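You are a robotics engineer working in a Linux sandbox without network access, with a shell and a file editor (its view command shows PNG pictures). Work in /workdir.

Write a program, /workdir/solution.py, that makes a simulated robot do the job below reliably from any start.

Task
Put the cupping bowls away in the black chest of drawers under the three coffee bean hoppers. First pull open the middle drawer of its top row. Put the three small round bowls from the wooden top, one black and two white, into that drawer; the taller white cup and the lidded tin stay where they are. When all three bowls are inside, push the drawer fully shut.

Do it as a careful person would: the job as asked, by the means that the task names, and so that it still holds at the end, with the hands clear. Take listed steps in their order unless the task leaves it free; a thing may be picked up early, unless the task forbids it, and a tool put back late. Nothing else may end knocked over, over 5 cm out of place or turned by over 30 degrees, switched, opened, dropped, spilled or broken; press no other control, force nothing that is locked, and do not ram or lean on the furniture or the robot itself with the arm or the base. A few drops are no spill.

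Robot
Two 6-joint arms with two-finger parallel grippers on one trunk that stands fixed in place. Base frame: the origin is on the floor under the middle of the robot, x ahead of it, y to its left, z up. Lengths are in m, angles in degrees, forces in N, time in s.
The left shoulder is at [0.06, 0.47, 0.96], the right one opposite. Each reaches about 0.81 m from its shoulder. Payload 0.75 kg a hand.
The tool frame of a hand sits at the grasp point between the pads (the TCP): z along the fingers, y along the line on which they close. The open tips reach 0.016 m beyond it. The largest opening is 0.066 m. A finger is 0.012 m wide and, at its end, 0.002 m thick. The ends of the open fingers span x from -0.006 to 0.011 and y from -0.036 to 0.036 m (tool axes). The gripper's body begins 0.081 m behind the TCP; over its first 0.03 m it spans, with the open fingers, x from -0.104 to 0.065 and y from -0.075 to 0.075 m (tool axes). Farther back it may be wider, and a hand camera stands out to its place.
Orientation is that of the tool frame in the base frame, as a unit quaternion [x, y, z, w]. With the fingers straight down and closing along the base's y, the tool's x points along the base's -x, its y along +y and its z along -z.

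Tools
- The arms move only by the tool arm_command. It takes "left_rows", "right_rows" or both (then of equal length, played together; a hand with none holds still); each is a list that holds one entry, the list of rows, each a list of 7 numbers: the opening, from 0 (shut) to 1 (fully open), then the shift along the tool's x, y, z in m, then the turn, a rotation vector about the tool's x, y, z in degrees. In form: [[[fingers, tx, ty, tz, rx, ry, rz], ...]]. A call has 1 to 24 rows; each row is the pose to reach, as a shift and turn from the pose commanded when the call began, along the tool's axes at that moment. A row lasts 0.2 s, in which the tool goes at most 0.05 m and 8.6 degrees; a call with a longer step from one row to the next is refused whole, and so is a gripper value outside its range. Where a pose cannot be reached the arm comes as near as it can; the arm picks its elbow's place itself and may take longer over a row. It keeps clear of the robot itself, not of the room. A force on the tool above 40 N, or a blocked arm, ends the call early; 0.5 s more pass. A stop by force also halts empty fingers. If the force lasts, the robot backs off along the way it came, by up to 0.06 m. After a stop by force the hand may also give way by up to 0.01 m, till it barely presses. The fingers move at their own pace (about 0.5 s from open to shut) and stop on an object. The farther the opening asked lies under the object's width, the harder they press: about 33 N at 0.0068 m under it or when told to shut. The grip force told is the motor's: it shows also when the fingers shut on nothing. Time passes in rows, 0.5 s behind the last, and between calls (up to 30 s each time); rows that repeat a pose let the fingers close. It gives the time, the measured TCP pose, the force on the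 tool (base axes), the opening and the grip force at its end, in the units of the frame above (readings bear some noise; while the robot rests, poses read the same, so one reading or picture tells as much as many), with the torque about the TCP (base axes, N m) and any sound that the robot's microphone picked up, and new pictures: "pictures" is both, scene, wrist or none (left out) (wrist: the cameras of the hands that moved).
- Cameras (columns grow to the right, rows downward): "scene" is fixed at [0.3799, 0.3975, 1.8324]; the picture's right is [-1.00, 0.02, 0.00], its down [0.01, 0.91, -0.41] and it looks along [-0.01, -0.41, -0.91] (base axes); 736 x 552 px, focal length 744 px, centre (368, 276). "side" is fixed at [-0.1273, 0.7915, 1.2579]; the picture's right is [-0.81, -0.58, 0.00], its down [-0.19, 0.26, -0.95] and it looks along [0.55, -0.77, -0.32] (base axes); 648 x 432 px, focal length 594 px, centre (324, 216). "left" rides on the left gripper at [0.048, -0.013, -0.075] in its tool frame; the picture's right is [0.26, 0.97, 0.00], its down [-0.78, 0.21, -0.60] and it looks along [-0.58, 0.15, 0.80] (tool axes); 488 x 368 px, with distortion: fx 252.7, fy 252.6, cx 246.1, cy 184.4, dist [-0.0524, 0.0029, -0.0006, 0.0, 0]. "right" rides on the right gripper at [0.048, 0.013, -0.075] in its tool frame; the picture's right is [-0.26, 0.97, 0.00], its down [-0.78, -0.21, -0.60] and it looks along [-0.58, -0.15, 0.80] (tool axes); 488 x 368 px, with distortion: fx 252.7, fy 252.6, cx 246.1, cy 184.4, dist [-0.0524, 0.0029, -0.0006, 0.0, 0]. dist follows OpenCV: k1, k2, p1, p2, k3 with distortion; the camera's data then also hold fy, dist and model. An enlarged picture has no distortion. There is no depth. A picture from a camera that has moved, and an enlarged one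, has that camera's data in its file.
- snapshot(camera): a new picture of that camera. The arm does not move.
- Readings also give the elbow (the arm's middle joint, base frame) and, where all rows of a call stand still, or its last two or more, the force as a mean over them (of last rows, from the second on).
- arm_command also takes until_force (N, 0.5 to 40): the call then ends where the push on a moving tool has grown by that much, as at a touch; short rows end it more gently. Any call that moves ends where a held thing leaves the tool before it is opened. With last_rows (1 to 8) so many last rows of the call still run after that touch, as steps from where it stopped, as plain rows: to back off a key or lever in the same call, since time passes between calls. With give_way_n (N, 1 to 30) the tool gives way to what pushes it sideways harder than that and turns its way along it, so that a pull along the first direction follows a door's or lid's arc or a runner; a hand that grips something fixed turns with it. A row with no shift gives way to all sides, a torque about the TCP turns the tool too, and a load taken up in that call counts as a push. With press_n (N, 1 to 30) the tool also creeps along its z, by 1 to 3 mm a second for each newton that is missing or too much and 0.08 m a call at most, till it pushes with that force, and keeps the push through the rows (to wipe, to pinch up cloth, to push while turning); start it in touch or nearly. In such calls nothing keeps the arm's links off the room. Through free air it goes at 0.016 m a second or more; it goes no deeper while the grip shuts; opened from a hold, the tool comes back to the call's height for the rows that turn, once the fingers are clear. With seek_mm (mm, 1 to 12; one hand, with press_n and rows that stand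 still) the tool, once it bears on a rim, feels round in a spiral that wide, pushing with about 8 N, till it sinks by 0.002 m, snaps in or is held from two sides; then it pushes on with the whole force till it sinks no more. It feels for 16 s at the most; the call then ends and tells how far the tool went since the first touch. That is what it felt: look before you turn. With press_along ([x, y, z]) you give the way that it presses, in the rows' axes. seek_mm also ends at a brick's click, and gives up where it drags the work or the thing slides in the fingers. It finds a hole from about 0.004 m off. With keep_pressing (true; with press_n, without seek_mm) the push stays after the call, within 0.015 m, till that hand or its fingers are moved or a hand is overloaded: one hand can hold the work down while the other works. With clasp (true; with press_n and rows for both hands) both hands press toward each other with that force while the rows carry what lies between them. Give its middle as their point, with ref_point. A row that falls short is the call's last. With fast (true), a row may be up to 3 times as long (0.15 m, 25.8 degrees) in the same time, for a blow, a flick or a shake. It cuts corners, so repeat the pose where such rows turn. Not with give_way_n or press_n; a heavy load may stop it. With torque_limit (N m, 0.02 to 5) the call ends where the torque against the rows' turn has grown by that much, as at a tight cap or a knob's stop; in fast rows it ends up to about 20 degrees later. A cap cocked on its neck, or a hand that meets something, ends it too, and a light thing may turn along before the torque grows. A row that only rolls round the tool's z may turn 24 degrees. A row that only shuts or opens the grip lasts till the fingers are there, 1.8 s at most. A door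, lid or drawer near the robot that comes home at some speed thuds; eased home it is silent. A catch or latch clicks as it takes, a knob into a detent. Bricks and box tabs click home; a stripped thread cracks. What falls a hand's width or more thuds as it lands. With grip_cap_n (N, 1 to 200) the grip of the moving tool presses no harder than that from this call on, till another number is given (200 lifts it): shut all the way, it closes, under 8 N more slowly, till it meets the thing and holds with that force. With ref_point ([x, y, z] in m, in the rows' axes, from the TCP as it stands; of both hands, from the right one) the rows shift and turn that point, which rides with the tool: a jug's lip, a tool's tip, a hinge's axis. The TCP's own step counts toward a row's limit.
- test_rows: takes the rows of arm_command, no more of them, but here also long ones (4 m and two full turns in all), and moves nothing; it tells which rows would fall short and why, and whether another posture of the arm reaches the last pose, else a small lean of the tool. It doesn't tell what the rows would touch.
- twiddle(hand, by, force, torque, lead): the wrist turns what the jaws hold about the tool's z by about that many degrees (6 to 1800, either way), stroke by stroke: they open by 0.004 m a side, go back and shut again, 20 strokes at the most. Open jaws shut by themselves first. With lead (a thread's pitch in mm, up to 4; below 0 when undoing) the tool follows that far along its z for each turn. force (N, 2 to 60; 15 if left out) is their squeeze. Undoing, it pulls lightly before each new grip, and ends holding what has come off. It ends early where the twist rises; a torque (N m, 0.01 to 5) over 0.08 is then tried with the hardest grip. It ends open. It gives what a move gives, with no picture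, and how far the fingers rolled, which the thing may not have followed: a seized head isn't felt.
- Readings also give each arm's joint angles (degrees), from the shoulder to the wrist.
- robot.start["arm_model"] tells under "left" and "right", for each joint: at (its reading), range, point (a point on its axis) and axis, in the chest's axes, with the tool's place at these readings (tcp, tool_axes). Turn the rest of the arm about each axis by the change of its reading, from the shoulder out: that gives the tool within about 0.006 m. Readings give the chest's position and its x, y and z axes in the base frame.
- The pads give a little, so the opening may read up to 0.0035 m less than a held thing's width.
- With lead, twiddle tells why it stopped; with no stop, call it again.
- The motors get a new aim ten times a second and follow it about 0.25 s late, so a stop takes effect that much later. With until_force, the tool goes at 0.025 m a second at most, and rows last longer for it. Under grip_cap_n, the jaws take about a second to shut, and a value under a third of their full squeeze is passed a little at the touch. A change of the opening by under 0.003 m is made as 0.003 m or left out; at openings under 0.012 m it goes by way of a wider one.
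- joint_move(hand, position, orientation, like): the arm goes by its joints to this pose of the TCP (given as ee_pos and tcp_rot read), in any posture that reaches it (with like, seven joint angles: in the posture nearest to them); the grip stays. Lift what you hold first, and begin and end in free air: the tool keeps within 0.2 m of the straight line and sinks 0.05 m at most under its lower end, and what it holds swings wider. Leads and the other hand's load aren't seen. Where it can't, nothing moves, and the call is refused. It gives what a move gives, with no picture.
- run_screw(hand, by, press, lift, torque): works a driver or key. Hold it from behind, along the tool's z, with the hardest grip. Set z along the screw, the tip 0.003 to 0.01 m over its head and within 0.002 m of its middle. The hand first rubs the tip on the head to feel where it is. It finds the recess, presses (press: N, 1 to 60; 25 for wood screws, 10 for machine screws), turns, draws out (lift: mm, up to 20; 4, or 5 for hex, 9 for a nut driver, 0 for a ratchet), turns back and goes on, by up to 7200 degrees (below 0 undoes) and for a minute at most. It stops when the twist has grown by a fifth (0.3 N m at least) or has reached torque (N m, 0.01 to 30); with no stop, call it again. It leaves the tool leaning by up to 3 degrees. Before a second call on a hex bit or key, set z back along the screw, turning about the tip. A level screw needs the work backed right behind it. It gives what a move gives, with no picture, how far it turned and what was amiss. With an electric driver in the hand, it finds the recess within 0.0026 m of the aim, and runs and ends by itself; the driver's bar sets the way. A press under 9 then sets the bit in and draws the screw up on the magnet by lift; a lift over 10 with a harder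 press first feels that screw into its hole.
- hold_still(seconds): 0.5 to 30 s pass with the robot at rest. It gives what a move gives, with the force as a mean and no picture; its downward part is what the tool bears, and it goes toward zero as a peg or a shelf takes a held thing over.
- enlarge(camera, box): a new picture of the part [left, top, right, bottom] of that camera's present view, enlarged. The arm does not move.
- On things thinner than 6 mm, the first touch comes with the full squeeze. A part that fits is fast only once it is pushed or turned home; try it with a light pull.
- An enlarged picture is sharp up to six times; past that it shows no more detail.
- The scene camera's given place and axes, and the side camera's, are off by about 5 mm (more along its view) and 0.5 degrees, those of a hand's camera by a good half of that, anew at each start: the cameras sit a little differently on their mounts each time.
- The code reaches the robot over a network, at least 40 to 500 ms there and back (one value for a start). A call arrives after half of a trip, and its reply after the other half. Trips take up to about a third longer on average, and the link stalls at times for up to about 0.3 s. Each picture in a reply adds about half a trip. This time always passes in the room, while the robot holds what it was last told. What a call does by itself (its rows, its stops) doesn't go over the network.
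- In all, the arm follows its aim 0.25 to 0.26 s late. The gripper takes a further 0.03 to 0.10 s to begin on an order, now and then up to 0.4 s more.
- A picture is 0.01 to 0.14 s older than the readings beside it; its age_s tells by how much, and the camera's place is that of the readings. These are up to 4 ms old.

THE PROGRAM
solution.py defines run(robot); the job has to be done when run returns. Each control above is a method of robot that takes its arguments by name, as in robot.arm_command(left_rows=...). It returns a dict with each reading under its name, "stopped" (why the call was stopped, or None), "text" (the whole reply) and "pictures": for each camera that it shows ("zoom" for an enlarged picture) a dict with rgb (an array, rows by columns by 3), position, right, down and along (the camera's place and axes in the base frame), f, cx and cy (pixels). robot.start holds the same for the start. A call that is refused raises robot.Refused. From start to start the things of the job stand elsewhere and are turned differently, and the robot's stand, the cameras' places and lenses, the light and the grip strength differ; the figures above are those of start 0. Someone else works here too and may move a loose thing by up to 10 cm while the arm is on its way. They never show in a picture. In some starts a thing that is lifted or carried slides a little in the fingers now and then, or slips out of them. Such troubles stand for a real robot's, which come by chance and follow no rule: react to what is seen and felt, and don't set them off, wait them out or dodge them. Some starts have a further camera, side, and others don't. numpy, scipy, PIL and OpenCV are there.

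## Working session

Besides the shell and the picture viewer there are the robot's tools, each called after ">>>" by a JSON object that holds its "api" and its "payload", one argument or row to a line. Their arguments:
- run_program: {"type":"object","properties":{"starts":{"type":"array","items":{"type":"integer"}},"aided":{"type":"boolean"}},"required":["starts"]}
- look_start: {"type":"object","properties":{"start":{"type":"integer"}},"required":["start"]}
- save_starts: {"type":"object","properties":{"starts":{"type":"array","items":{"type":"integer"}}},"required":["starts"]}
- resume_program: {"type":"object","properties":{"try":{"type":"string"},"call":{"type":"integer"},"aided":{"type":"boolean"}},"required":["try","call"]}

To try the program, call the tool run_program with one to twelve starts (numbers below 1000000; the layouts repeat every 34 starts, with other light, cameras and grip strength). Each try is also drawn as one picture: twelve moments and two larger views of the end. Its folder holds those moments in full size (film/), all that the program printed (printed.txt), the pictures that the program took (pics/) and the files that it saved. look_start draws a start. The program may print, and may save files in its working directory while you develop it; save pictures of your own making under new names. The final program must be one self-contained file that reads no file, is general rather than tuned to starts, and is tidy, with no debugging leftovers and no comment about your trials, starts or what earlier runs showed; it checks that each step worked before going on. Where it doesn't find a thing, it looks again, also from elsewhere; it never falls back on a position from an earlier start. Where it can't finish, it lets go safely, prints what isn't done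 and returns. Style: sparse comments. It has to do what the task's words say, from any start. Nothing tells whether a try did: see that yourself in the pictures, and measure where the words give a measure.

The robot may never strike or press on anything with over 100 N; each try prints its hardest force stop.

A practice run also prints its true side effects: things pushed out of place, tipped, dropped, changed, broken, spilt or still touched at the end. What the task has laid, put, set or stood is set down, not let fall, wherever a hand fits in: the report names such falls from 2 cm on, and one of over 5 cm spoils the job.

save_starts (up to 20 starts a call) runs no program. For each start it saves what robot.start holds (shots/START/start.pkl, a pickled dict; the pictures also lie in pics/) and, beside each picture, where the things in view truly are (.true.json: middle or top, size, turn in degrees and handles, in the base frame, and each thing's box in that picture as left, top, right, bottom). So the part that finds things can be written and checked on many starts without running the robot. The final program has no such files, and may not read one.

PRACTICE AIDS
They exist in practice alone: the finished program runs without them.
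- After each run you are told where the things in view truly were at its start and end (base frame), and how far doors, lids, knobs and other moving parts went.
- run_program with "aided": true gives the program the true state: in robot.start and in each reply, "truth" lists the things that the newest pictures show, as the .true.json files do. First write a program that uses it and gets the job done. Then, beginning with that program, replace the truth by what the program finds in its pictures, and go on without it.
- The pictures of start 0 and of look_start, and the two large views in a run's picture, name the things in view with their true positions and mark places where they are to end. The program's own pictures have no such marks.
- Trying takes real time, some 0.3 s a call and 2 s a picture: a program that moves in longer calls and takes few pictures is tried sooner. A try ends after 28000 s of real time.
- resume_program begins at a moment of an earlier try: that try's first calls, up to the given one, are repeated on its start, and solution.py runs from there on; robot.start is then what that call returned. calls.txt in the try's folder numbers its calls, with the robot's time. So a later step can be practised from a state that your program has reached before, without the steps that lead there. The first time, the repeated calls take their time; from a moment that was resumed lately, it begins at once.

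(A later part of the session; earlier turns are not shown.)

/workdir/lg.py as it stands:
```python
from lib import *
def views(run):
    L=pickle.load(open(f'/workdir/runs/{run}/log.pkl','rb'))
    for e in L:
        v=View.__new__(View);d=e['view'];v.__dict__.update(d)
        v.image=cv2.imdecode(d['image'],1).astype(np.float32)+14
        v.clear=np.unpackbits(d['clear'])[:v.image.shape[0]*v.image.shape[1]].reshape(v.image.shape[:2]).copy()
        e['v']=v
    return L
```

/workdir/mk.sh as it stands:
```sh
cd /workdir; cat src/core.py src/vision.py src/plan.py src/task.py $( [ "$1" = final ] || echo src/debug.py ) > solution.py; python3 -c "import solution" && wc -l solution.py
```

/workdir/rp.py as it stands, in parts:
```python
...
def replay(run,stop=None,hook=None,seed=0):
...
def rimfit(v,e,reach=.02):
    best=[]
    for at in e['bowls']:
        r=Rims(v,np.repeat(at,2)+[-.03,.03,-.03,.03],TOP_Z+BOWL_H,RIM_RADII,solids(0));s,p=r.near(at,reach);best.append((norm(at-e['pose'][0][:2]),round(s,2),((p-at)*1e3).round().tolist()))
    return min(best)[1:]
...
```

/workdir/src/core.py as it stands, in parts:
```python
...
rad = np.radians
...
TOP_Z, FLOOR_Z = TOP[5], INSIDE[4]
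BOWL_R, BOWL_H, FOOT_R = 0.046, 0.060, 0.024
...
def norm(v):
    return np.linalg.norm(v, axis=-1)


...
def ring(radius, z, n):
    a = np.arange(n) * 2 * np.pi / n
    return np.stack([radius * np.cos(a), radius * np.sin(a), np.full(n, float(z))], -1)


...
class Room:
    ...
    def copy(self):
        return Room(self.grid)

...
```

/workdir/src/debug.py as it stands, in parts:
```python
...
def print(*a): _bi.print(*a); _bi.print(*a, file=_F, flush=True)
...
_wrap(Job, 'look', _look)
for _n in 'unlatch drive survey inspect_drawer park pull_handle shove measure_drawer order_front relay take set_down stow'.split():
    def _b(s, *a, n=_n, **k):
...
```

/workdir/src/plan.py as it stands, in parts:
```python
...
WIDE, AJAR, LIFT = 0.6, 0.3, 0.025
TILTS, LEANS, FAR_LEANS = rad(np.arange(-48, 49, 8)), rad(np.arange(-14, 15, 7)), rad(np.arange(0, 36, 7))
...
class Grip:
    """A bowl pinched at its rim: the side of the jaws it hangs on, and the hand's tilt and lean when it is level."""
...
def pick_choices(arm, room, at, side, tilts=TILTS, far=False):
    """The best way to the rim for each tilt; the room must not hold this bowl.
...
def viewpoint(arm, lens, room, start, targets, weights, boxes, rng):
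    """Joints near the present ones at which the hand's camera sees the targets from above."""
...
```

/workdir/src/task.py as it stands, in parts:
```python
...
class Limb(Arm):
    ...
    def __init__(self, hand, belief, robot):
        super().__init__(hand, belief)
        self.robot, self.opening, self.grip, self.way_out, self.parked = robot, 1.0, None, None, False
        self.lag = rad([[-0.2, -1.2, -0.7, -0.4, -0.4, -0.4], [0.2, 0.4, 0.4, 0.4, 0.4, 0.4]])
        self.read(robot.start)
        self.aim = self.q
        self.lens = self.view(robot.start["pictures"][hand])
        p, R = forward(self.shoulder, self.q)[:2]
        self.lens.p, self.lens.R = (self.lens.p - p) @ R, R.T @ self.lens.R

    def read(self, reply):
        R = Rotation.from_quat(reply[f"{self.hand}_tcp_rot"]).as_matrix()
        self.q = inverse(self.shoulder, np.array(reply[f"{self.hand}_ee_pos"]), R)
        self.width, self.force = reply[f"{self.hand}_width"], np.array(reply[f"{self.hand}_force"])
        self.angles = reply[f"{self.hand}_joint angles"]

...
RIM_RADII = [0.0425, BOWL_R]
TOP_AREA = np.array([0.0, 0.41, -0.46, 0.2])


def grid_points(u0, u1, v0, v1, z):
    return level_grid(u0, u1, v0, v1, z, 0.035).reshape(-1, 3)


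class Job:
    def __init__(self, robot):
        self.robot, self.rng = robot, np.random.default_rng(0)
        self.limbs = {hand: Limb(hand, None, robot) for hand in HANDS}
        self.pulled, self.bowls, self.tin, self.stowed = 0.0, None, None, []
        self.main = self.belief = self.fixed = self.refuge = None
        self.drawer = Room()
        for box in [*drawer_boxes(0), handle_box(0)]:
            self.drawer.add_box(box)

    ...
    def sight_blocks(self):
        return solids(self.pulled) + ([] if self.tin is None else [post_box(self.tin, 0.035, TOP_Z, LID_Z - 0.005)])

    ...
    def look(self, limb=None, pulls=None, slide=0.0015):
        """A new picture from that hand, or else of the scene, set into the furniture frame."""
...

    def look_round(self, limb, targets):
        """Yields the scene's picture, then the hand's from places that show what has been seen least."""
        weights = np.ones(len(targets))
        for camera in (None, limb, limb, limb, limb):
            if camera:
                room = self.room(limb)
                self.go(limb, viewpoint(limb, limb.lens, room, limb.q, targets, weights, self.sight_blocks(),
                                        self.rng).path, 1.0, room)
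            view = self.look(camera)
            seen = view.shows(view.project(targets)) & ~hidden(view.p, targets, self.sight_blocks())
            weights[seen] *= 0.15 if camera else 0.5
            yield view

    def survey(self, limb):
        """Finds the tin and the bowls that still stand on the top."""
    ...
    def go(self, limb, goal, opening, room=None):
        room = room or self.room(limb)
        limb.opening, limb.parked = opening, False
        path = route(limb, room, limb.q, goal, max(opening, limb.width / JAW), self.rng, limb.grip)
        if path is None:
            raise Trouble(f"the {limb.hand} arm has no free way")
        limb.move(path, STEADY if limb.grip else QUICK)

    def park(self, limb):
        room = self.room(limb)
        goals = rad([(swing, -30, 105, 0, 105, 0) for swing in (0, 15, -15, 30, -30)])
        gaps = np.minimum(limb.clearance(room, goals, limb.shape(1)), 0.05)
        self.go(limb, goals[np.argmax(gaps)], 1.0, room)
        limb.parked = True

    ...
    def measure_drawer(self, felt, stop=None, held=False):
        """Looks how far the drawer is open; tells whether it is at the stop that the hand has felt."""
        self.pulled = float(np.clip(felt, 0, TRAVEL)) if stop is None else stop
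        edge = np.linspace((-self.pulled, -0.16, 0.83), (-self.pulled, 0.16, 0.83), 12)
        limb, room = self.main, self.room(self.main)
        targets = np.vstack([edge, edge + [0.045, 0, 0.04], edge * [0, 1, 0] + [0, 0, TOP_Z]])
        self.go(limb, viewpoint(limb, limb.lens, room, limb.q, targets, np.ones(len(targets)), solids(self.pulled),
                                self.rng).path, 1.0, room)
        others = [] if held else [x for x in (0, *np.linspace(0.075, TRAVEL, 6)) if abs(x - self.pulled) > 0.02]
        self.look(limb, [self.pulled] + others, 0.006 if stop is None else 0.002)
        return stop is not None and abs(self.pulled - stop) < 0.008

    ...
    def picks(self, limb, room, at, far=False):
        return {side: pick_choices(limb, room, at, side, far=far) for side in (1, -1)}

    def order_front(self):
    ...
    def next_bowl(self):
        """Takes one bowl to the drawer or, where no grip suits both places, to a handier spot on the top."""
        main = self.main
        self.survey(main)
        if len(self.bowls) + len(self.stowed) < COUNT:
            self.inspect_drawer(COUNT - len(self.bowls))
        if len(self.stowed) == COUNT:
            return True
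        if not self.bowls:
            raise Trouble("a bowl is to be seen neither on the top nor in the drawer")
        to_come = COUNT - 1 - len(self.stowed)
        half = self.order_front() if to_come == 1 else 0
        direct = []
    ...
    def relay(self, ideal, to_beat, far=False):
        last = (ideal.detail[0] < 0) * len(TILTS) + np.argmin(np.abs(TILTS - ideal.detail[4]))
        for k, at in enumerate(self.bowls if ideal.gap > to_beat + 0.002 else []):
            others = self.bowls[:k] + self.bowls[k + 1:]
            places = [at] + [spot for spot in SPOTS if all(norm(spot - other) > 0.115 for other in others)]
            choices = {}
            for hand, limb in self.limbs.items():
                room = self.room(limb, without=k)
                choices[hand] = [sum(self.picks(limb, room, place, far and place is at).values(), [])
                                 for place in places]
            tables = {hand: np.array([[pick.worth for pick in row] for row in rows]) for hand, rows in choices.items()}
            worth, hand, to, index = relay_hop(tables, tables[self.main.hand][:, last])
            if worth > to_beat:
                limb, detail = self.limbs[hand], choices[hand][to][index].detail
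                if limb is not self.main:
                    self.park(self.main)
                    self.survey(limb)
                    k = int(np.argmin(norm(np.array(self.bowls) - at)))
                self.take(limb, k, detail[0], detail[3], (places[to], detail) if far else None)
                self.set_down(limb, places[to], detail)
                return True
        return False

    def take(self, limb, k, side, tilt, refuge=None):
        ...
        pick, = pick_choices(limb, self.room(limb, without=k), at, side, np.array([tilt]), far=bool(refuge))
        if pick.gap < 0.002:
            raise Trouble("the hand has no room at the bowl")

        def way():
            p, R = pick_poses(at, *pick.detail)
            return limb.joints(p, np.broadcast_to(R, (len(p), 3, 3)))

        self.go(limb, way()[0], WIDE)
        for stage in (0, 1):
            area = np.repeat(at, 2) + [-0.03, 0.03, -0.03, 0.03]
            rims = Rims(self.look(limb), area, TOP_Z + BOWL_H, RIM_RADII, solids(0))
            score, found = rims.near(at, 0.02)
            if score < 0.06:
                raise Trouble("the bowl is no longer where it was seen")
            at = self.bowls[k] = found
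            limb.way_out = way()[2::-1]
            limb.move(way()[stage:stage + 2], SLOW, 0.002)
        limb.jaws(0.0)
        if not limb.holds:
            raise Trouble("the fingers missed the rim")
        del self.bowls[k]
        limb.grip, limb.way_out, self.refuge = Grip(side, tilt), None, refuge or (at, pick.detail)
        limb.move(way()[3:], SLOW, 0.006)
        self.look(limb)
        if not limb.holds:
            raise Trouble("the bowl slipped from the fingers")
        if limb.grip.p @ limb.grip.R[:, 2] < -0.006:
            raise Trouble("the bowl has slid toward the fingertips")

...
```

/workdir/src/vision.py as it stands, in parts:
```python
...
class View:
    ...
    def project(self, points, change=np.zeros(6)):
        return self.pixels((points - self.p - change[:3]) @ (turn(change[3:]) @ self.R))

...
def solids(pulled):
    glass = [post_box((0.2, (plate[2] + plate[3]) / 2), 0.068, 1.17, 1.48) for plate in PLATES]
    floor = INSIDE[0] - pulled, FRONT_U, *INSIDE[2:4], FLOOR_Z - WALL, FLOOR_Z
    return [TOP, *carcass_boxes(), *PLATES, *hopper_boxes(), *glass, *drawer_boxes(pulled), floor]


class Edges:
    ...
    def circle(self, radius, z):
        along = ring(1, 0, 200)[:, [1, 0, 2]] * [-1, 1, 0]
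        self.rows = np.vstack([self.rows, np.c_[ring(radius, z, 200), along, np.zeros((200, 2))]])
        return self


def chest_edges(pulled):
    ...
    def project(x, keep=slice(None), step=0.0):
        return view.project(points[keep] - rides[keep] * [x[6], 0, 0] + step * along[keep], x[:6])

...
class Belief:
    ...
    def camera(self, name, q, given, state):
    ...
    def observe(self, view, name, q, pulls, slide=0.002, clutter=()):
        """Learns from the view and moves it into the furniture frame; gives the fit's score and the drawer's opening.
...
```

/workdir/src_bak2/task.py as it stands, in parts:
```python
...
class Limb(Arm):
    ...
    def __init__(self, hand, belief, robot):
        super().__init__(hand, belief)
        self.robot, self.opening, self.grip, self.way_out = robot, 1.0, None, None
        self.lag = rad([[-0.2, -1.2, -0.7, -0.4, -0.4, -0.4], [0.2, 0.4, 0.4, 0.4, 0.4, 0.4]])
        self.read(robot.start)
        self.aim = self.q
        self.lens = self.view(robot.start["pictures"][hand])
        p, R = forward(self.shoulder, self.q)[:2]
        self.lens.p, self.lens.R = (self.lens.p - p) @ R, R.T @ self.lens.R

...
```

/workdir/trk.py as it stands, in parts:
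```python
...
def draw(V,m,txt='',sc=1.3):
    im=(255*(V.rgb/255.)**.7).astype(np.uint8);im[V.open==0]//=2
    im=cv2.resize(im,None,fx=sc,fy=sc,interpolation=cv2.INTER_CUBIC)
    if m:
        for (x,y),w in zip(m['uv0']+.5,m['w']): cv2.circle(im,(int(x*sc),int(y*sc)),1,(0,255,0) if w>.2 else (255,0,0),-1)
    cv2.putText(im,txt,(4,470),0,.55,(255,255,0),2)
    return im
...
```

```bash
cd /workdir && python3 - <<'E'
p='src/task.py';s=open(p).read()
def rep(a,b):
    global s
    assert s.count(a)==1,(a,s.count(a));s=s.replace(a,b)
rep('''        self.main = self.belief = self.fixed = self.refuge = None
''','''        self.main = self.belief = self.fixed = self.refuge = self.missed = self.shunned = None
''')
rep('''        self.robot, self.opening, self.grip, self.way_out, self.parked = robot, 1.0, None, None, False
''','''        self.robot, self.opening, self.grip, self.way_out = robot, 1.0, None, None
        self.parked = self.learnt = False
''')
rep('''    def look_round(self, limb, targets):
''','''    def face(self, limb, targets, weights=1.0, like=None):
        """Brings the hand's camera to where it sees the targets, in a posture near the present or the given one."""
        room, like = self.room(limb), limb.q if like is None else like
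        plan = viewpoint(limb, limb.lens, room, like, targets, weights * np.ones(len(targets)), self.sight_blocks(),
                         self.rng)
        self.go(limb, plan.path, 1.0, room)

    def learn_joints(self, limb):
        """Looks at the chest with the forearm rolled three ways, which tells the joints' errors apart."""
        for roll in (140, 0, -140):
            self.face(limb, grid_points(0.0, 0.25, -0.25, 0.0, TOP_Z), like=rad([0, -30, 105, roll, 60, 0]))
            self.look(limb)
        limb.learnt = True

    def look_round(self, limb, targets):
''')
rep('''                room = self.room(limb)
                self.go(limb, viewpoint(limb, limb.lens, room, limb.q, targets, weights, self.sight_blocks(),
                                        self.rng).path, 1.0, room)
''','''                self.face(limb, targets, weights)
''')
rep('''        limb, room = self.main, self.room(self.main)
        targets = np.vstack([edge, edge + [0.045, 0, 0.04], edge * [0, 1, 0] + [0, 0, TOP_Z]])
        self.go(limb, viewpoint(limb, limb.lens, room, limb.q, targets, np.ones(len(targets)), solids(self.pulled),
                                self.rng).path, 1.0, room)
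''','''        self.face(self.main, np.vstack([edge, edge + [0.045, 0, 0.04], edge * [0, 1, 0] + [0, 0, TOP_Z]]))
''')
rep("self.look(limb, [self.pulled] + others,","self.look(self.main, [self.pulled] + others,")
rep('''        return {side: pick_choices(limb, room, at, side, far=far) for side in (1, -1)}
''','''        """The grips on a bowl for each side of the jaws, but for those like the one that has just missed it."""
        picks = {side: pick_choices(limb, room, at, side, far=far) for side in (1, -1)}
        miss = self.shunned
        if miss and miss.limb is limb and norm(miss.at - at) < 0.015:
            picks[miss.side] = [pick._replace(worth=-0.02) if abs(tilt - miss.tilt) < 0.2 else pick
                                for tilt, pick in zip(TILTS, picks[miss.side])]
        return picks
''')
rep('''        main = self.main
        self.survey(main)
        if len(self.bowls)''','''        main, self.shunned, self.missed = self.main, self.missed, None
        self.survey(main)
        if self.shunned and any(norm(self.shunned.at - at) < 0.015 for at in self.bowls):
            self.shunned.limb.learnt = False
            if self.shunned.limb is main:
                self.learn_joints(main)
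        if len(self.bowls)''')
rep('''                    self.park(self.main)
                    self.survey(limb)
''','''                    self.park(self.main)
                    if not limb.learnt:
                        self.learn_joints(limb)
                    self.survey(limb)
''')
rep('''        self.go(limb, way()[0], WIDE)
        for stage''','''        self.go(limb, way()[0], WIDE)
        self.missed = Miss(limb, at, side, tilt)
        for stage''')
rep('''        del self.bowls[k]
        limb.grip, limb.way_out, self.refuge = Grip(side, tilt), None, refuge or (at, pick.detail)
''','''        del self.bowls[k]
        limb.grip, limb.way_out = Grip(side, tilt), None
        self.refuge, self.missed = refuge or (at, pick.detail), None
''')
rep('''TOP_AREA = np.array([0.0, 0.41, -0.46, 0.2])
''','''TOP_AREA = np.array([0.0, 0.41, -0.46, 0.2])
Miss = namedtuple("Miss", "limb at side tilt")
''')
open(p,'w').write(s)
E
sed -i 's/unlatch drive survey inspect_drawer park/learn_joints unlatch drive survey inspect_drawer park/' src/debug.py; sh mk.sh; awk 'length>120' src/task.py
```

```text
1670 solution.py
```

```bash
cd /workdir && python3 - <<'E'
p='src/task.py';s=open(p).read()
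def rep(a,b):
    global s
    assert s.count(a)==1,(a,s.count(a));s=s.replace(a,b)
rep('''        if self.shunned and any(norm(self.shunned.at - at) < 0.015 for at in self.bowls):
            self.shunned.limb.learnt = False
            if self.shunned.limb is main:
                self.learn_joints(main)
''','')
rep('''                    if not limb.learnt:
''','''                    if not limb.learnt or self.shunned and self.shunned.limb is limb:
''')
open(p,'w').write(s)
E
sh mk.sh
```

```text
1666 solution.py
```

>>> {"api": "run_program", "payload": {
  "starts": [3019,4041,4045,4039,4020,4012]
}}

```text
start 3019: the program ran to its end; ended at 437 s after 185 calls; force stops 0; side effects: none; picture: runs/029_start3019/film.png
truly, at the start (base frame, m): top spare lid drawer middle [0.623, 0.285, 0.754], slid to 0.0 (shut 0.0, open 0.218); cupping bowl middle [0.57, 0.06, 0.93], turned 90.0 degrees; cupping bowl middle [0.55, 0.18, 0.93], turned 90.0 degrees; cupping bowl middle [0.653, -0.066, 0.93], turned 46.0 degrees; decaf bean bin lever middle [0.645, 0.154, 1.166], turned to -0.0 degrees (shut 0.0, open 50.0); kenya bean bin lever middle [0.645, 0.364, 1.166], turned to -0.0 degrees (shut 0.0, open 50.0)
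truly, at the end (base frame, m): top spare lid drawer middle [0.623, 0.285, 0.754], slid to -0.0 (shut 0.0, open 0.218); cupping bowl middle [0.627, 0.343, 0.726], turned -120.0 degrees; cupping bowl middle [0.716, 0.288, 0.726], turned 139.0 degrees; cupping bowl middle [0.621, 0.238, 0.726], turned 26.0 degrees; brazil bean bin lever middle [0.645, 0.574, 1.166], turned to -0.0 degrees (shut 0.0, open 50.0); kenya bean bin lever middle [0.645, 0.364, 1.166], turned to -0.0 degrees (shut 0.0, open 50.0)
truly, parts that move: top spare lid drawer slides from 0 (shut) to 218 (open) mm: 0 at the start, 0 to 218.4 on the way, -0 at the end; decaf bean bin lever turns from 0 (shut) to 50 (open) degrees: -0 at the start, -0 to -0 on the way, -0 at the end; kenya bean bin lever turns from 0 (shut) to 50 (open) degrees: -0 at the start, -0 to -0 on the way, -0 at the end; brazil bean bin lever turns from 0 (shut) to 50 (open) degrees: -0 at the start, -0 to -0 on the way, -0 at the end; decaf bean bin hopper lid turns from 0 (shut) to 100 (open) degrees: -0 at the start, -0 to -0 on the way, -0 at the end; second spare lid drawer slides from 0 (shut) to 218 (open) mm: 0 at the start, 0 to 0 on the way, 0 at the end; top sachet drawer slides from 0 (shut) to 218 (open) mm: 0 at the start, 0 to 0 on the way, 0 at the end; top napkin drawer slides from 0 (shut) to 218 (open) mm: 0 at the start, 0 to 0 on the way, 0 at the end
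Done: the three bowls are in the drawer and it is shut.
cpu 100 looks 48 MB 263

start 4041: the program ran to its end; ended at 592 s after 251 calls; force stops 0; side effects: none; picture: runs/029_start4041/film.png
truly, at the start (base frame, m): top spare lid drawer middle [0.673, 0.335, 0.754], slid to 0.0 (shut 0.0, open 0.218); cupping bowl middle [0.62, 0.042, 0.93], turned 90.0 degrees; cupping bowl middle [0.6, 0.162, 0.93], turned 90.0 degrees; cupping bowl middle [0.66, -0.074, 0.93], turned 94.0 degrees; decaf bean bin lever middle [0.695, 0.204, 1.166], turned to -0.0 degrees (shut 0.0, open 50.0); kenya bean bin lever middle [0.695, 0.414, 1.166], turned to -0.0 degrees (shut 0.0, open 50.0)
truly, at the end (base frame, m): top spare lid drawer middle [0.673, 0.335, 0.754], slid to -0.0 (shut 0.0, open 0.218); cupping bowl middle [0.673, 0.283, 0.726], turned 12.0 degrees; cupping bowl middle [0.761, 0.332, 0.726], turned 120.0 degrees; cupping bowl middle [0.675, 0.394, 0.726], turned -94.0 degrees
truly, parts that move: top spare lid drawer slides from 0 (shut) to 218 (open) mm: 0 at the start, 0 to 218.4 on the way, -0 at the end; decaf bean bin lever turns from 0 (shut) to 50 (open) degrees: -0 at the start, -0 to -0 on the way, -0 at the end; kenya bean bin lever turns from 0 (shut) to 50 (open) degrees: -0 at the start, -0 to -0 on the way, -0 at the end; brazil bean bin lever turns from 0 (shut) to 50 (open) degrees: -0 at the start, -0 to -0 on the way, -0 at the end; decaf bean bin hopper lid turns from 0 (shut) to 100 (open) degrees: -0 at the start, -0 to -0 on the way, -0 at the end; top sachet drawer slides from 0 (shut) to 218 (open) mm: 0 at the start, 0 to 0 on the way, 0 at the end; second spare lid drawer slides from 0 (shut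) to 218 (open) mm: 0 at the start, 0 to 0 on the way, 0 at the end; top napkin drawer slides from 0 (shut) to 218 (open) mm: 0 at the start, 0 to 0 on the way, 0 at the end
Trying again: the left arm was halted: stopped in row 2 (left hand): the held thing left the tool; the commanded pose is now the measured one
Done: the three bowls are in the drawer and it is shut.
cpu 147 looks 65 MB 260

start 4045: the program ran to its end; ended at 448 s after 197 calls; force stops 0; side effects: none; picture: runs/029_start4045/film.png
truly, at the start (base frame, m): top spare lid drawer middle [0.623, 0.285, 0.754], slid to 0.0 (shut 0.0, open 0.218); cupping bowl middle [0.546, -0.1, 0.93], turned 35.0 degrees; cupping bowl middle [0.55, 0.143, 0.93], turned 90.0 degrees; cupping bowl middle [0.589, 0.027, 0.93], turned -86.0 degrees; kenya bean bin lever middle [0.645, 0.364, 1.166], turned to -0.0 degrees (shut 0.0, open 50.0); decaf bean bin lever middle [0.645, 0.154, 1.166], turned to -0.0 degrees (shut 0.0, open 50.0)
truly, at the end (base frame, m): top spare lid drawer middle [0.623, 0.285, 0.754], slid to -0.0 (shut 0.0, open 0.218); cupping bowl middle [0.627, 0.242, 0.726], turned -6.0 degrees; cupping bowl middle [0.712, 0.304, 0.726], turned -158.0 degrees; cupping bowl middle [0.626, 0.344, 0.726], turned 58.0 degrees; brazil bean bin lever middle [0.645, 0.574, 1.166], turned to -0.0 degrees (shut 0.0, open 50.0); kenya bean bin lever middle [0.645, 0.364, 1.166], turned to -0.0 degrees (shut 0.0, open 50.0)
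truly, parts that move: top spare lid drawer slides from 0 (shut) to 218 (open) mm: 0 at the start, 0 to 218.4 on the way, -0 at the end; kenya bean bin lever turns from 0 (shut) to 50 (open) degrees: -0 at the start, -0 to -0 on the way, -0 at the end; decaf bean bin lever turns from 0 (shut) to 50 (open) degrees: -0 at the start, -0 to -0 on the way, -0 at the end; top sachet drawer slides from 0 (shut) to 218 (open) mm: 0 at the start, 0 to 0 on the way, 0 at the end; second spare lid drawer slides from 0 (shut) to 218 (open) mm: 0 at the start, 0 to 0 on the way, 0 at the end; top napkin drawer slides from 0 (shut) to 218 (open) mm: 0 at the start, 0 to 0 on the way, 0 at the end; second sachet drawer slides from 0 (shut) to 218 (open) mm: 0 at the start, 0 to 0 on the way, 0 at the end; second napkin drawer slides from 0 (shut) to 218 (open) mm: 0 at the start, 0 to 0 on the way, 0 at the end
Done: the three bowls are in the drawer and it is shut.
cpu 112 looks 50 MB 260

start 4039: the program ran to its end; ended at 606 s after 264 calls; force stops 0; side effects: none; picture: runs/029_start4039/film.png
truly, at the start (base frame, m): top spare lid drawer middle [0.623, 0.285, 0.754], slid to 0.0 (shut 0.0, open 0.218); cupping bowl middle [0.57, 0.06, 0.93], turned 90.0 degrees; cupping bowl middle [0.55, 0.18, 0.93], turned 90.0 degrees; cupping bowl middle [0.653, -0.066, 0.93], turned 46.0 degrees; decaf bean bin lever middle [0.645, 0.154, 1.166], turned to -0.0 degrees (shut 0.0, open 50.0); kenya bean bin lever middle [0.645, 0.364, 1.166], turned to -0.0 degrees (shut 0.0, open 50.0)
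truly, at the end (base frame, m): top spare lid drawer middle [0.623, 0.285, 0.754], slid to -0.0 (shut 0.0, open 0.218); cupping bowl middle [0.629, 0.233, 0.726], turned 23.0 degrees; cupping bowl middle [0.713, 0.283, 0.726], turned 88.0 degrees; cupping bowl middle [0.639, 0.344, 0.726], turned -137.0 degrees; brazil bean bin lever middle [0.645, 0.574, 1.166], turned to -0.0 degrees (shut 0.0, open 50.0); kenya bean bin lever middle [0.645, 0.364, 1.166], turned to -0.0 degrees (shut 0.0, open 50.0)
truly, parts that move: top spare lid drawer slides from 0 (shut) to 218 (open) mm: 0 at the start, 0 to 218.4 on the way, -0 at the end; decaf bean bin lever turns from 0 (shut) to 50 (open) degrees: -0 at the start, -0 to -0 on the way, -0 at the end; kenya bean bin lever turns from 0 (shut) to 50 (open) degrees: -0 at the start, -0 to -0 on the way, -0 at the end; brazil bean bin lever turns from 0 (shut) to 50 (open) degrees: -0 at the start, -0 to -0 on the way, -0 at the end; decaf bean bin hopper lid turns from 0 (shut) to 100 (open) degrees: -0 at the start, -0 to -0 on the way, -0 at the end; top sachet drawer slides from 0 (shut) to 218 (open) mm: 0 at the start, 0 to 0 on the way, 0 at the end; second spare lid drawer slides from 0 (shut) to 218 (open) mm: 0 at the start, 0 to 0 on the way, 0 at the end; top napkin drawer slides from 0 (shut) to 218 (open) mm: 0 at the start, 0 to 0 on the way, 0 at the end
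Trying again: the bowl is no longer where it was seen
Trying again: the bowl is no longer where it was seen
Done: the three bowls are in the drawer and it is shut.
cpu 160 looks 70 MB 262

start 4020: the program ran to its end; ended at 506 s after 225 calls; force stops 0; side effects: none; picture: runs/029_start4020/film.png
truly, at the start (base frame, m): top spare lid drawer middle [0.573, 0.235, 0.754], slid to 0.0 (shut 0.0, open 0.218); cupping bowl middle [0.527, -0.111, 0.93], turned -42.0 degrees; cupping bowl middle [0.5, 0.044, 0.93], turned 90.0 degrees; cupping bowl middle [0.689, -0.181, 0.93], turned -176.0 degrees; decaf bean bin lever middle [0.595, 0.104, 1.166], turned to -0.0 degrees (shut 0.0, open 50.0); kenya bean bin lever middle [0.595, 0.314, 1.166], turned to -0.0 degrees (shut 0.0, open 50.0); refill tin lid middle [0.73, -0.056, 1.025], turned -90.0 degrees
truly, at the end (base frame, m): top spare lid drawer middle [0.573, 0.235, 0.754], slid to -0.0 (shut 0.0, open 0.218); cupping bowl middle [0.567, 0.298, 0.726], turned 174.0 degrees; cupping bowl middle [0.664, 0.238, 0.726], turned -178.0 degrees; cupping bowl middle [0.569, 0.189, 0.726], turned -178.0 degrees; kenya bean bin lever middle [0.595, 0.314, 1.166], turned to -0.0 degrees (shut 0.0, open 50.0); bean cup middle [0.62, 0.58, 0.955], turned 90.0 degrees
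truly, parts that move: top spare lid drawer slides from 0 (shut) to 218 (open) mm: 0 at the start, 0 to 218.4 on the way, -0 at the end; decaf bean bin lever turns from 0 (shut) to 50 (open) degrees: -0 at the start, -0 to -0 on the way, -0 at the end; kenya bean bin lever turns from 0 (shut) to 50 (open) degrees: -0 at the start, -0 to -0 on the way, -0 at the end; top sachet drawer slides from 0 (shut) to 218 (open) mm: 0 at the start, 0 to 0 on the way, 0 at the end; decaf bean bin hopper lid turns from 0 (shut) to 100 (open) degrees: -0 at the start, -0 to -0 on the way, -0 at the end; second spare lid drawer slides from 0 (shut) to 218 (open) mm: 0 at the start, 0 to 0 on the way, 0 at the end; top napkin drawer slides from 0 (shut) to 218 (open) mm: 0 at the start, 0 to 0 on the way, 0 at the end; second napkin drawer slides from 0 (shut) to 218 (open) mm: 0 at the start, 0 to 0 on the way, 0 at the end
Done: the three bowls are in the drawer and it is shut.
cpu 132 looks 58 MB 262

start 4012: the program ran to its end; ended at 552 s after 229 calls; force stops 0; side effects: none; picture: runs/029_start4012/film.png
truly, at the start (base frame, m): top spare lid drawer middle [0.573, 0.235, 0.754], slid to 0.0 (shut 0.0, open 0.218); cupping bowl middle [0.48, -0.07, 0.93], turned 162.0 degrees; cupping bowl middle [0.5, 0.066, 0.93], turned 90.0 degrees; cupping bowl middle [0.625, -0.064, 0.93], turned 90.0 degrees; decaf bean bin lever middle [0.595, 0.104, 1.166], turned to -0.0 degrees (shut 0.0, open 50.0); kenya bean bin lever middle [0.595, 0.314, 1.166], turned to -0.0 degrees (shut 0.0, open 50.0); brazil bean bin lever middle [0.595, 0.524, 1.166], turned to -0.0 degrees (shut 0.0, open 50.0)
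truly, at the end (base frame, m): top spare lid drawer middle [0.573, 0.235, 0.754], slid to -0.0 (shut 0.0, open 0.218); cupping bowl middle [0.577, 0.182, 0.726], turned 165.0 degrees; cupping bowl middle [0.664, 0.232, 0.726], turned 98.0 degrees; cupping bowl middle [0.578, 0.29, 0.726], turned -75.0 degrees; brazil bean bin lever middle [0.595, 0.524, 1.166], turned to -0.0 degrees (shut 0.0, open 50.0); kenya bean bin lever middle [0.595, 0.314, 1.166], turned to -0.0 degrees (shut 0.0, open 50.0); bean cup middle [0.62, 0.58, 0.955], turned 90.0 degrees
truly, parts that move: top spare lid drawer slides from 0 (shut) to 218 (open) mm: 0 at the start, 0 to 218.4 on the way, -0 at the end; decaf bean bin lever turns from 0 (shut) to 50 (open) degrees: -0 at the start, -0 to -0 on the way, -0 at the end; kenya bean bin lever turns from 0 (shut) to 50 (open) degrees: -0 at the start, -0 to -0 on the way, -0 at the end; brazil bean bin lever turns from 0 (shut) to 50 (open) degrees: -0 at the start, -0 to -0 on the way, -0 at the end; top sachet drawer slides from 0 (shut) to 218 (open) mm: 0 at the start, 0 to 0 on the way, 0 at the end; second spare lid drawer slides from 0 (shut) to 218 (open) mm: 0 at the start, 0 to 0 on the way, 0 at the end; top napkin drawer slides from 0 (shut) to 218 (open) mm: 0 at the start, 0 to 0 on the way, 0 at the end; second napkin drawer slides from 0 (shut) to 218 (open) mm: 0 at the start, 0 to 0 on the way, 0 at the end
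Trying again: the bowl is no longer where it was seen
Done: the three bowls are in the drawer and it is shut.
cpu 160 looks 63 MB 284
```

```bash
cd /workdir && for r in 3019 4041 4045 4039 4020 4012; do echo == $r; grep -E "LEARN|TAKE right|look [0-9]+ right|  near|Trying|tin \[" runs/029_start$r/log.txt | sed 's/ pulled.*off/ off/; s/ base.*//' | awk '/LEARN/{on=1} on{print; n++} n>13{exit}' | cut -c1-130; done
```

```text
== 3019
 267.8 LEARN_JOINTS right
 275.4   look 28 right sc 65 chg [-6, 15, -15] [-39, -60, 23] off [9, 12, -5, -29, -2, -47]
 279.6   look 29 right sc 49 chg [0, 1, 0] [-4, 2, -2] off [8, 13, -7, -33, 0, -43]
 292.7   look 30 right sc 36 chg [2, 2, 1] [-2, 0, -8] off [6, 15, -9, -32, 3, -44]
 299.4   look 32 right sc 18 chg [-1, 0, 1] [1, 2, 0] off [6, 15, -10, -31, 3, -44]
 299.4  bowls [[169, -352]] tin [289, -205]
 299.4 TAKE right 0 1 0.8377580409572782
 308.1   look 33 right sc 18 chg [-1, -3, -5] [-3, 7, -3] off [4, 19, -12, -28, 3, -48]
 308.1     near 0.07 [149, -352] moved [-20, 0]
 312.6   look 34 right sc 12 chg [2, 0, 5] [4, -6, 2] off [5, 16, -10, -30, 3, -46]
 312.6     near 0.13 [149, -353] moved [0, -1]
 319.7   look 35 right sc 9 chg [0, -1, 1] [-1, 0, 0] off [5, 15, -9, -29, 3, -46]
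 323.5   look 36 right sc 0 chg [0, 0, 0] [0, 0, 0] off [5, 15, -9, -29, 3, -46]
 344.1  bowls [[69, -250]] tin [289, -205]
== 4041
 233.3 LEARN_JOINTS right
 241.5   look 26 right sc 72 chg [-22, 18, -7] [-45, -41, 25] off [18, -1, 6, -44, -2, -16]
 245.8   look 27 right sc 88 chg [1, 1, 3] [1, 3, -5] off [19, -1, 4, -48, -5, -9]
 259.4   look 28 right sc 53 chg [-1, 0, 4] [1, -3, -3] off [18, 0, 2, -53, -4, -4]
 266.1   look 30 right sc 23 chg [0, -1, 2] [-1, -1, -1] off [18, -1, 2, -54, -4, -4]
 266.1  bowls [[125, -409]] tin [291, -274]
 266.1 TAKE right 0 1 0.8377580409572782
 274.4   look 31 right sc 20 chg [-2, 2, -3] [2, 8, 19] off [19, 0, 5, -54, -6, -4]
 274.4     near 0.17 [123, -410] moved [-2, -1]
 280.3   look 32 right sc 21 chg [0, 3, 1] [-2, -3, -3] off [20, 1, 3, -55, -6, -3]
 280.3     near 0.18 [125, -409] moved [3, 1]
 288.4   look 33 right sc 14 chg [0, 1, -1] [0, -1, -4] off [20, 2, 3, -55, -5, -2]
 291.7   look 34 right sc 3 chg [0, -1, 1] [-1, -1, -3] off [20, 2, 3, -55, -5, -2]
 313.0  bowls [[53, -349]] tin [292, -271]
== 4045
 251.8 LEARN_JOINTS right
 259.1   look 28 right sc 78 chg [-15, 6, -2] [-20, -37, 14] off [9, -3, 3, -18, 0, -25]
 263.1   look 29 right sc 83 chg [0, 1, -1] [1, 9, -1] off [8, -1, 3, -15, 2, -24]
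 275.8   look 30 right sc 62 chg [3, 0, 2] [-4, 4, -10] off [6, 1, 2, -13, 6, -26]
 282.3   look 32 right sc 28 chg [0, 0, 1] [-1, 1, 1] off [6, 1, 2, -13, 6, -26]
 282.3  bowls [[62, -386]] tin [291, -245]
 282.3 TAKE right 0 1 -0.6981317007977318
 293.8   look 33 right sc 71 chg [2, 2, -2] [1, 5, 2] off [6, 4, -1, -12, 7, -27]
 293.8     near 0.29 [62, -384] moved [0, 2]
 299.1   look 34 right sc 60 chg [0, 2, -1] [-1, 1, 0] off [6, 4, -2, -12, 7, -27]
 299.1     near 0.28 [62, -384] moved [0, 0]
 307.2   look 35 right sc 30 chg [0, 1, -1] [0, 3, -1] off [6, 4, -2, -12, 7, -27]
 309.6   look 36 right sc 37 chg [-1, 0, 1] [-3, -5, -3] off [6, 4, -2, -12, 7, -27]
 332.1  bowls [[63, -289]] tin [291, -243]
== 4039
 256.1 LEARN_JOINTS right
 263.6   look 28 right sc 69 chg [0, 19, -12] [-41, -61, 25] off [9, 13, -10, -35, -2, -43]
 267.8   look 29 right sc 63 chg [2, 2, 0] [-3, 7, 1] off [7, 14, -11, -35, 1, -41]
 280.6   look 30 right sc 33 chg [1, 1, -5] [-4, 4, -6] off [7, 16, -11, -29, 3, -45]
 287.0   look 32 right sc 8 chg [0, 1, 1] [-1, 1, 3] off [7, 16, -11, -29, 2, -46]
 287.0  bowls [[169, -352]] tin [291, -205]
 287.0 TAKE right 0 1 0.8377580409572782
 295.9   look 33 right sc 18 chg [-1, -1, -2] [-1, 3, -2] off [6, 18, -12, -27, 2, -47]
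 295.9     near 0.05 [149, -352] moved [-20, 0]
Trying again: the bowl is no longer where it was seen
 309.1  bowls [[166, -351]] tin [291, -205]
 319.5 LEARN_JOINTS right
 327.1   look 36 right sc 68 chg [-1, 1, 1] [-4, -2, -1] off [6, 18, -12, -28, 2, -47]
 331.1   look 37 right sc 78 chg [1, 1, 1] [-3, 0, -1] off [6, 18, -12, -28, 2, -47]
== 4020
 171.8 LEARN_JOINTS right
 178.9   look 19 right sc 58 chg [-6, 0, -2] [-16, -25, 25] off [3, -1, 1, -22, 11, -13]
 182.7   look 20 right sc 52 chg [0, -1, 0] [-4, 3, 2] off [1, 1, 1, -22, 15, -13]
 194.8   look 21 right sc 37 chg [5, -1, 2] [-1, 6, -2] off [-1, 0, 2, -20, 16, -15]
 200.8   look 23 right sc 44 chg [3, 1, 1] [0, 3, 1] off [-1, 0, 2, -19, 16, -15]
 200.8  bowls [[94, -347], [257, -418]] tin [293, -296]
 200.8 TAKE right 0 1 -0.8377580409572782
 204.1   look 24 right sc 15 chg [1, 2, -1] [-1, 4, 2] off [-1, 2, 1, -18, 16, -16]
 204.1     near 0.29 [95, -346] moved [1, 1]
 209.3   look 25 right sc 16 chg [1, 0, 0] [5, 4, -4] off [-2, 3, -1, -17, 16, -17]
 209.3     near 0.28 [95, -346] moved [0, 0]
 215.4   look 26 right sc 7 chg [1, 0, 1] [0, 1, -3] off [-2, 3, -1, -17, 16, -17]
 231.5   look 27 right sc 37 chg [1, -1, -2] [-1, 2, -1] off [-1, 4, -2, -18, 16, -16]
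 253.4  bowls [[63, -203], [256, -416]] tin [293, -296]
== 4012
 223.3 LEARN_JOINTS right
 230.6   look 23 right sc 41 chg [-16, 12, -11] [-26, -26, 9] off [14, 1, 6, -20, -13, -17]
 235.1   look 24 right sc 54 chg [1, 0, -4] [-4, 4, -6] off [11, 5, 1, -26, -9, -10]
 247.6   look 25 right sc 12 chg [2, -3, -3] [8, -4, -4] off [10, 5, 0, -25, -7, -9]
 254.2   look 27 right sc 50 chg [-3, 2, -5] [3, -7, -1] off [10, 7, -1, -25, -7, -10]
 260.5   look 28 right sc 26 chg [-1, 4, 1] [-3, 0, 0] off [10, 6, -1, -25, -7, -10]
 260.5  bowls [[46, -303], [191, -297]] tin [289, -270]
 260.5 TAKE right 0 1 -0.6981317007977318
 264.6   look 29 right sc 5 chg [1, -3, -2] [1, -1, 2] off [10, 6, -1, -25, -7, -10]
 264.6     near 0.19 [49, -301] moved [4, 2]
 270.0   look 30 right sc 29 chg [0, -3, -1] [0, 4, -1] off [9, 5, 0, -24, -6, -10]
 270.0     near 0.21 [48, -302] moved [-1, -1]
 276.9   look 31 right sc 17 chg [-3, -2, 1] [0, -7, -2] off [10, 4, 1, -25, -6, -9]
 293.8   look 32 right sc 1 chg [-1, -2, 0] [0, -4, -2] off [10, 4, 1, -25, -6, -9]
```

```bash
cd /workdir && sed -n '/299.4 TAKE/,/344.1/p' runs/029_start3019/log.txt | cut -c1-170 | head -34; cat > t27.py <<'E'
from rp import *
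ims=[]
def hook(k,e,v,B,cl):
    if k in (33,34):
        w=copy(v);w.p,w.R=B.camera(e['hand'],e['q'],(v.p,v.R),B.state);e['bowls']=[np.array([.168,-.351])];print('prior',rimfit(w,e,.03),w.p)
        print(B.observe(v,e['hand'],e['q'],[e['pulled']],0.0015,cl));print('post',rimfit(v,e,.03),v.p)
        row=[]
        for x in (w,v):
            im=draw(x,chest_edges(e['pulled']),solids(e['pulled']),sc=1.5)
            for a,b in x.project(ring(BOWL_R,.96,48)+[*e['bowls'][0],0])*1.5: cv2.circle(im,(int(a),int(b)),1,(255,0,0),-1)
            row.append(im[:330])
        ims.append(np.hstack(row))
        return True
replay('029_start3019',34,hook)
cv2.imwrite('view/f3019d.png',np.vstack(ims)[...,::-1])
E
python3 t27.py
```

```text
 299.4 TAKE right 0 1 0.8377580409572782
 299.4    route ends [35, 35] ('gap', 35, 'len', 211) [34, 32, 65, -19, 32, 64]
 308.1    mv r at [145, -402, 1022] err [3, 3, 7] [1, -1, 0] F [-11, -6, 0] w 40 lead [-3, -2, -10, 8, -1, -3] el 64 
 308.1   look 33 right sc 18 chg [-1, -3, -5] [-3, 7, -3] pulled 217 place [489, 287] -0.2 off [4, 19, -12, -28, 3, -48]
 308.1     near 0.07 [149, -352] moved [-20, 0]
 311.4    mv r at [139, -399, 992] err [3, 1, 5] [0, -1, 0] F [-18, -13, -2] w 40 lead [-1, -4, -9, -6, -3, 7] el 68 
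 312.6    mv r at [137, -400, 986] err [1, 0, -1] [0, 0, 0] F [14, 9, 3] w 40 lead [2, -19, 3, -3, -1, 5] el 69 
 312.6   look 34 right sc 12 chg [2, 0, 5] [4, -6, 2] pulled 217 place [489, 287] -0.2 off [5, 16, -10, -30, 3, -46]
 312.6     near 0.13 [149, -353] moved [0, -1]
 315.2    mv r at [148, -396, 956] err [-1, 0, -1] [0, 0, 0] F [-19, -13, 0] w 40 lead [-2, -2, -14, 5, 1, -6] el 68 
 316.5    jaws 0.0 w 0.0032
 318.6    mv r at [149, -397, 965] err [0, -1, -17] [-1, 2, 0] F [0, -1, -10] w 3 lead [-1, -32, -12, -1, 0, -1] el 64 
 319.7    mv r at [148, -397, 979] err [-1, -1, -3] [0, 1, 0] F [24, 17, -1] w 3 lead [2, -32, 0, -6, -5, 6] el 65 
 319.7     grip sc 9 tilt 39 lean 9 centre [-3, 44, 1]
 319.7   look 35 right sc 9 chg [0, -1, 1] [-1, 0, 0] pulled 217 place [489, 287] -0.2 off [5, 15, -9, -29, 3, -46]
 319.7 SET_DOWN right
 319.7    route ends [26, 26] ('gap', 26, 'len', 139) [44, 37, 59, -8, 39, 54]
 323.5    mv r at [68, -304, 973] err [-1, 2, -4] [0, 0, 1] F [-15, -14, -3] w 3 lead [1, -6, -9, 2, -2, 6] el 59 
 323.5     grip sc 22 tilt 41 lean 6 centre [-4, 46, -3]
 323.5   look 36 right sc 0 chg [0, 0, 0] [0, 0, 0] pulled 217 place [489, 287] -0.2 off [5, 15, -9, -29, 3, -46]
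 325.2    mv r at [74, -311, 965] err [1, 0, -1] [0, 0, 0] F [11, 10, 1] w 3 lead [-2, -23, 5, -1, -9, 3] el 60 
 327.4    mv r at [75, -312, 954] err [1, -1, 0] [0, 0, 0] F [6, 7, 5] w 3 lead [0, -10, 2, -1, -6, 1] el 63 
 328.7    jaws 0.5 w 0.0332
 331.0    mv r at [52, -325, 1017] err [-1, -1, 3] [0, 0, 0] F [19, 17, 2] w 33 lead [0, -27, 0, 7, 3, -7] el 65 
 331.0 PARK right
 331.0    route ends [35, 35] ('gap', 35, 'len', 540) [0, -30, 105, 0, 105, 0]
 335.4    mv r at [-234, -768, 1135] err [-5, -3, 8] [-1, -2, 1] F [9, 1, 8] w 66 lead [0, -9, 2, 0, 2, 2] el 105 
 335.4 SURVEY left
 335.4   look 37 scene sc 86 chg [0, 4, -1] [-1, 0, 0] pulled 217 place [489, 287] -0.2 off 
 335.4   plan viewpoint w 652 gap 35 [-0.61, 0.26, 1.07, -0.34, 0.96, -1.78]
 335.4    route ends [35, 35] ('gap', 35, 'len', 464) [-35, 15, 61, -20, 55, -102]
 344.1    mv l at [10, -196, 1182] err [-2, 1, 3] [0, 0, 0] F [-16, 11, -11] w 66 lead [-2, 2, -15, -1, -4, -4] el 62 
prior (0.08, [-11.0, -1.0]) [ 0.05862482 -0.39647349  1.03842184]
(np.float64(17.872922324880953), np.float64(0.2171203727094391))
post (0.08, [-20.0, -4.0]) [ 0.05762619 -0.39835418  1.03459928]
prior (0.12, [-27.0, -1.0]) [ 0.04881994 -0.39453948  1.00127023]
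(np.float64(12.234604472197024), np.float64(0.2171203727094391))
post (0.13, [-19.0, -3.0]) [ 0.04982533 -0.39418342  1.00407485]
```

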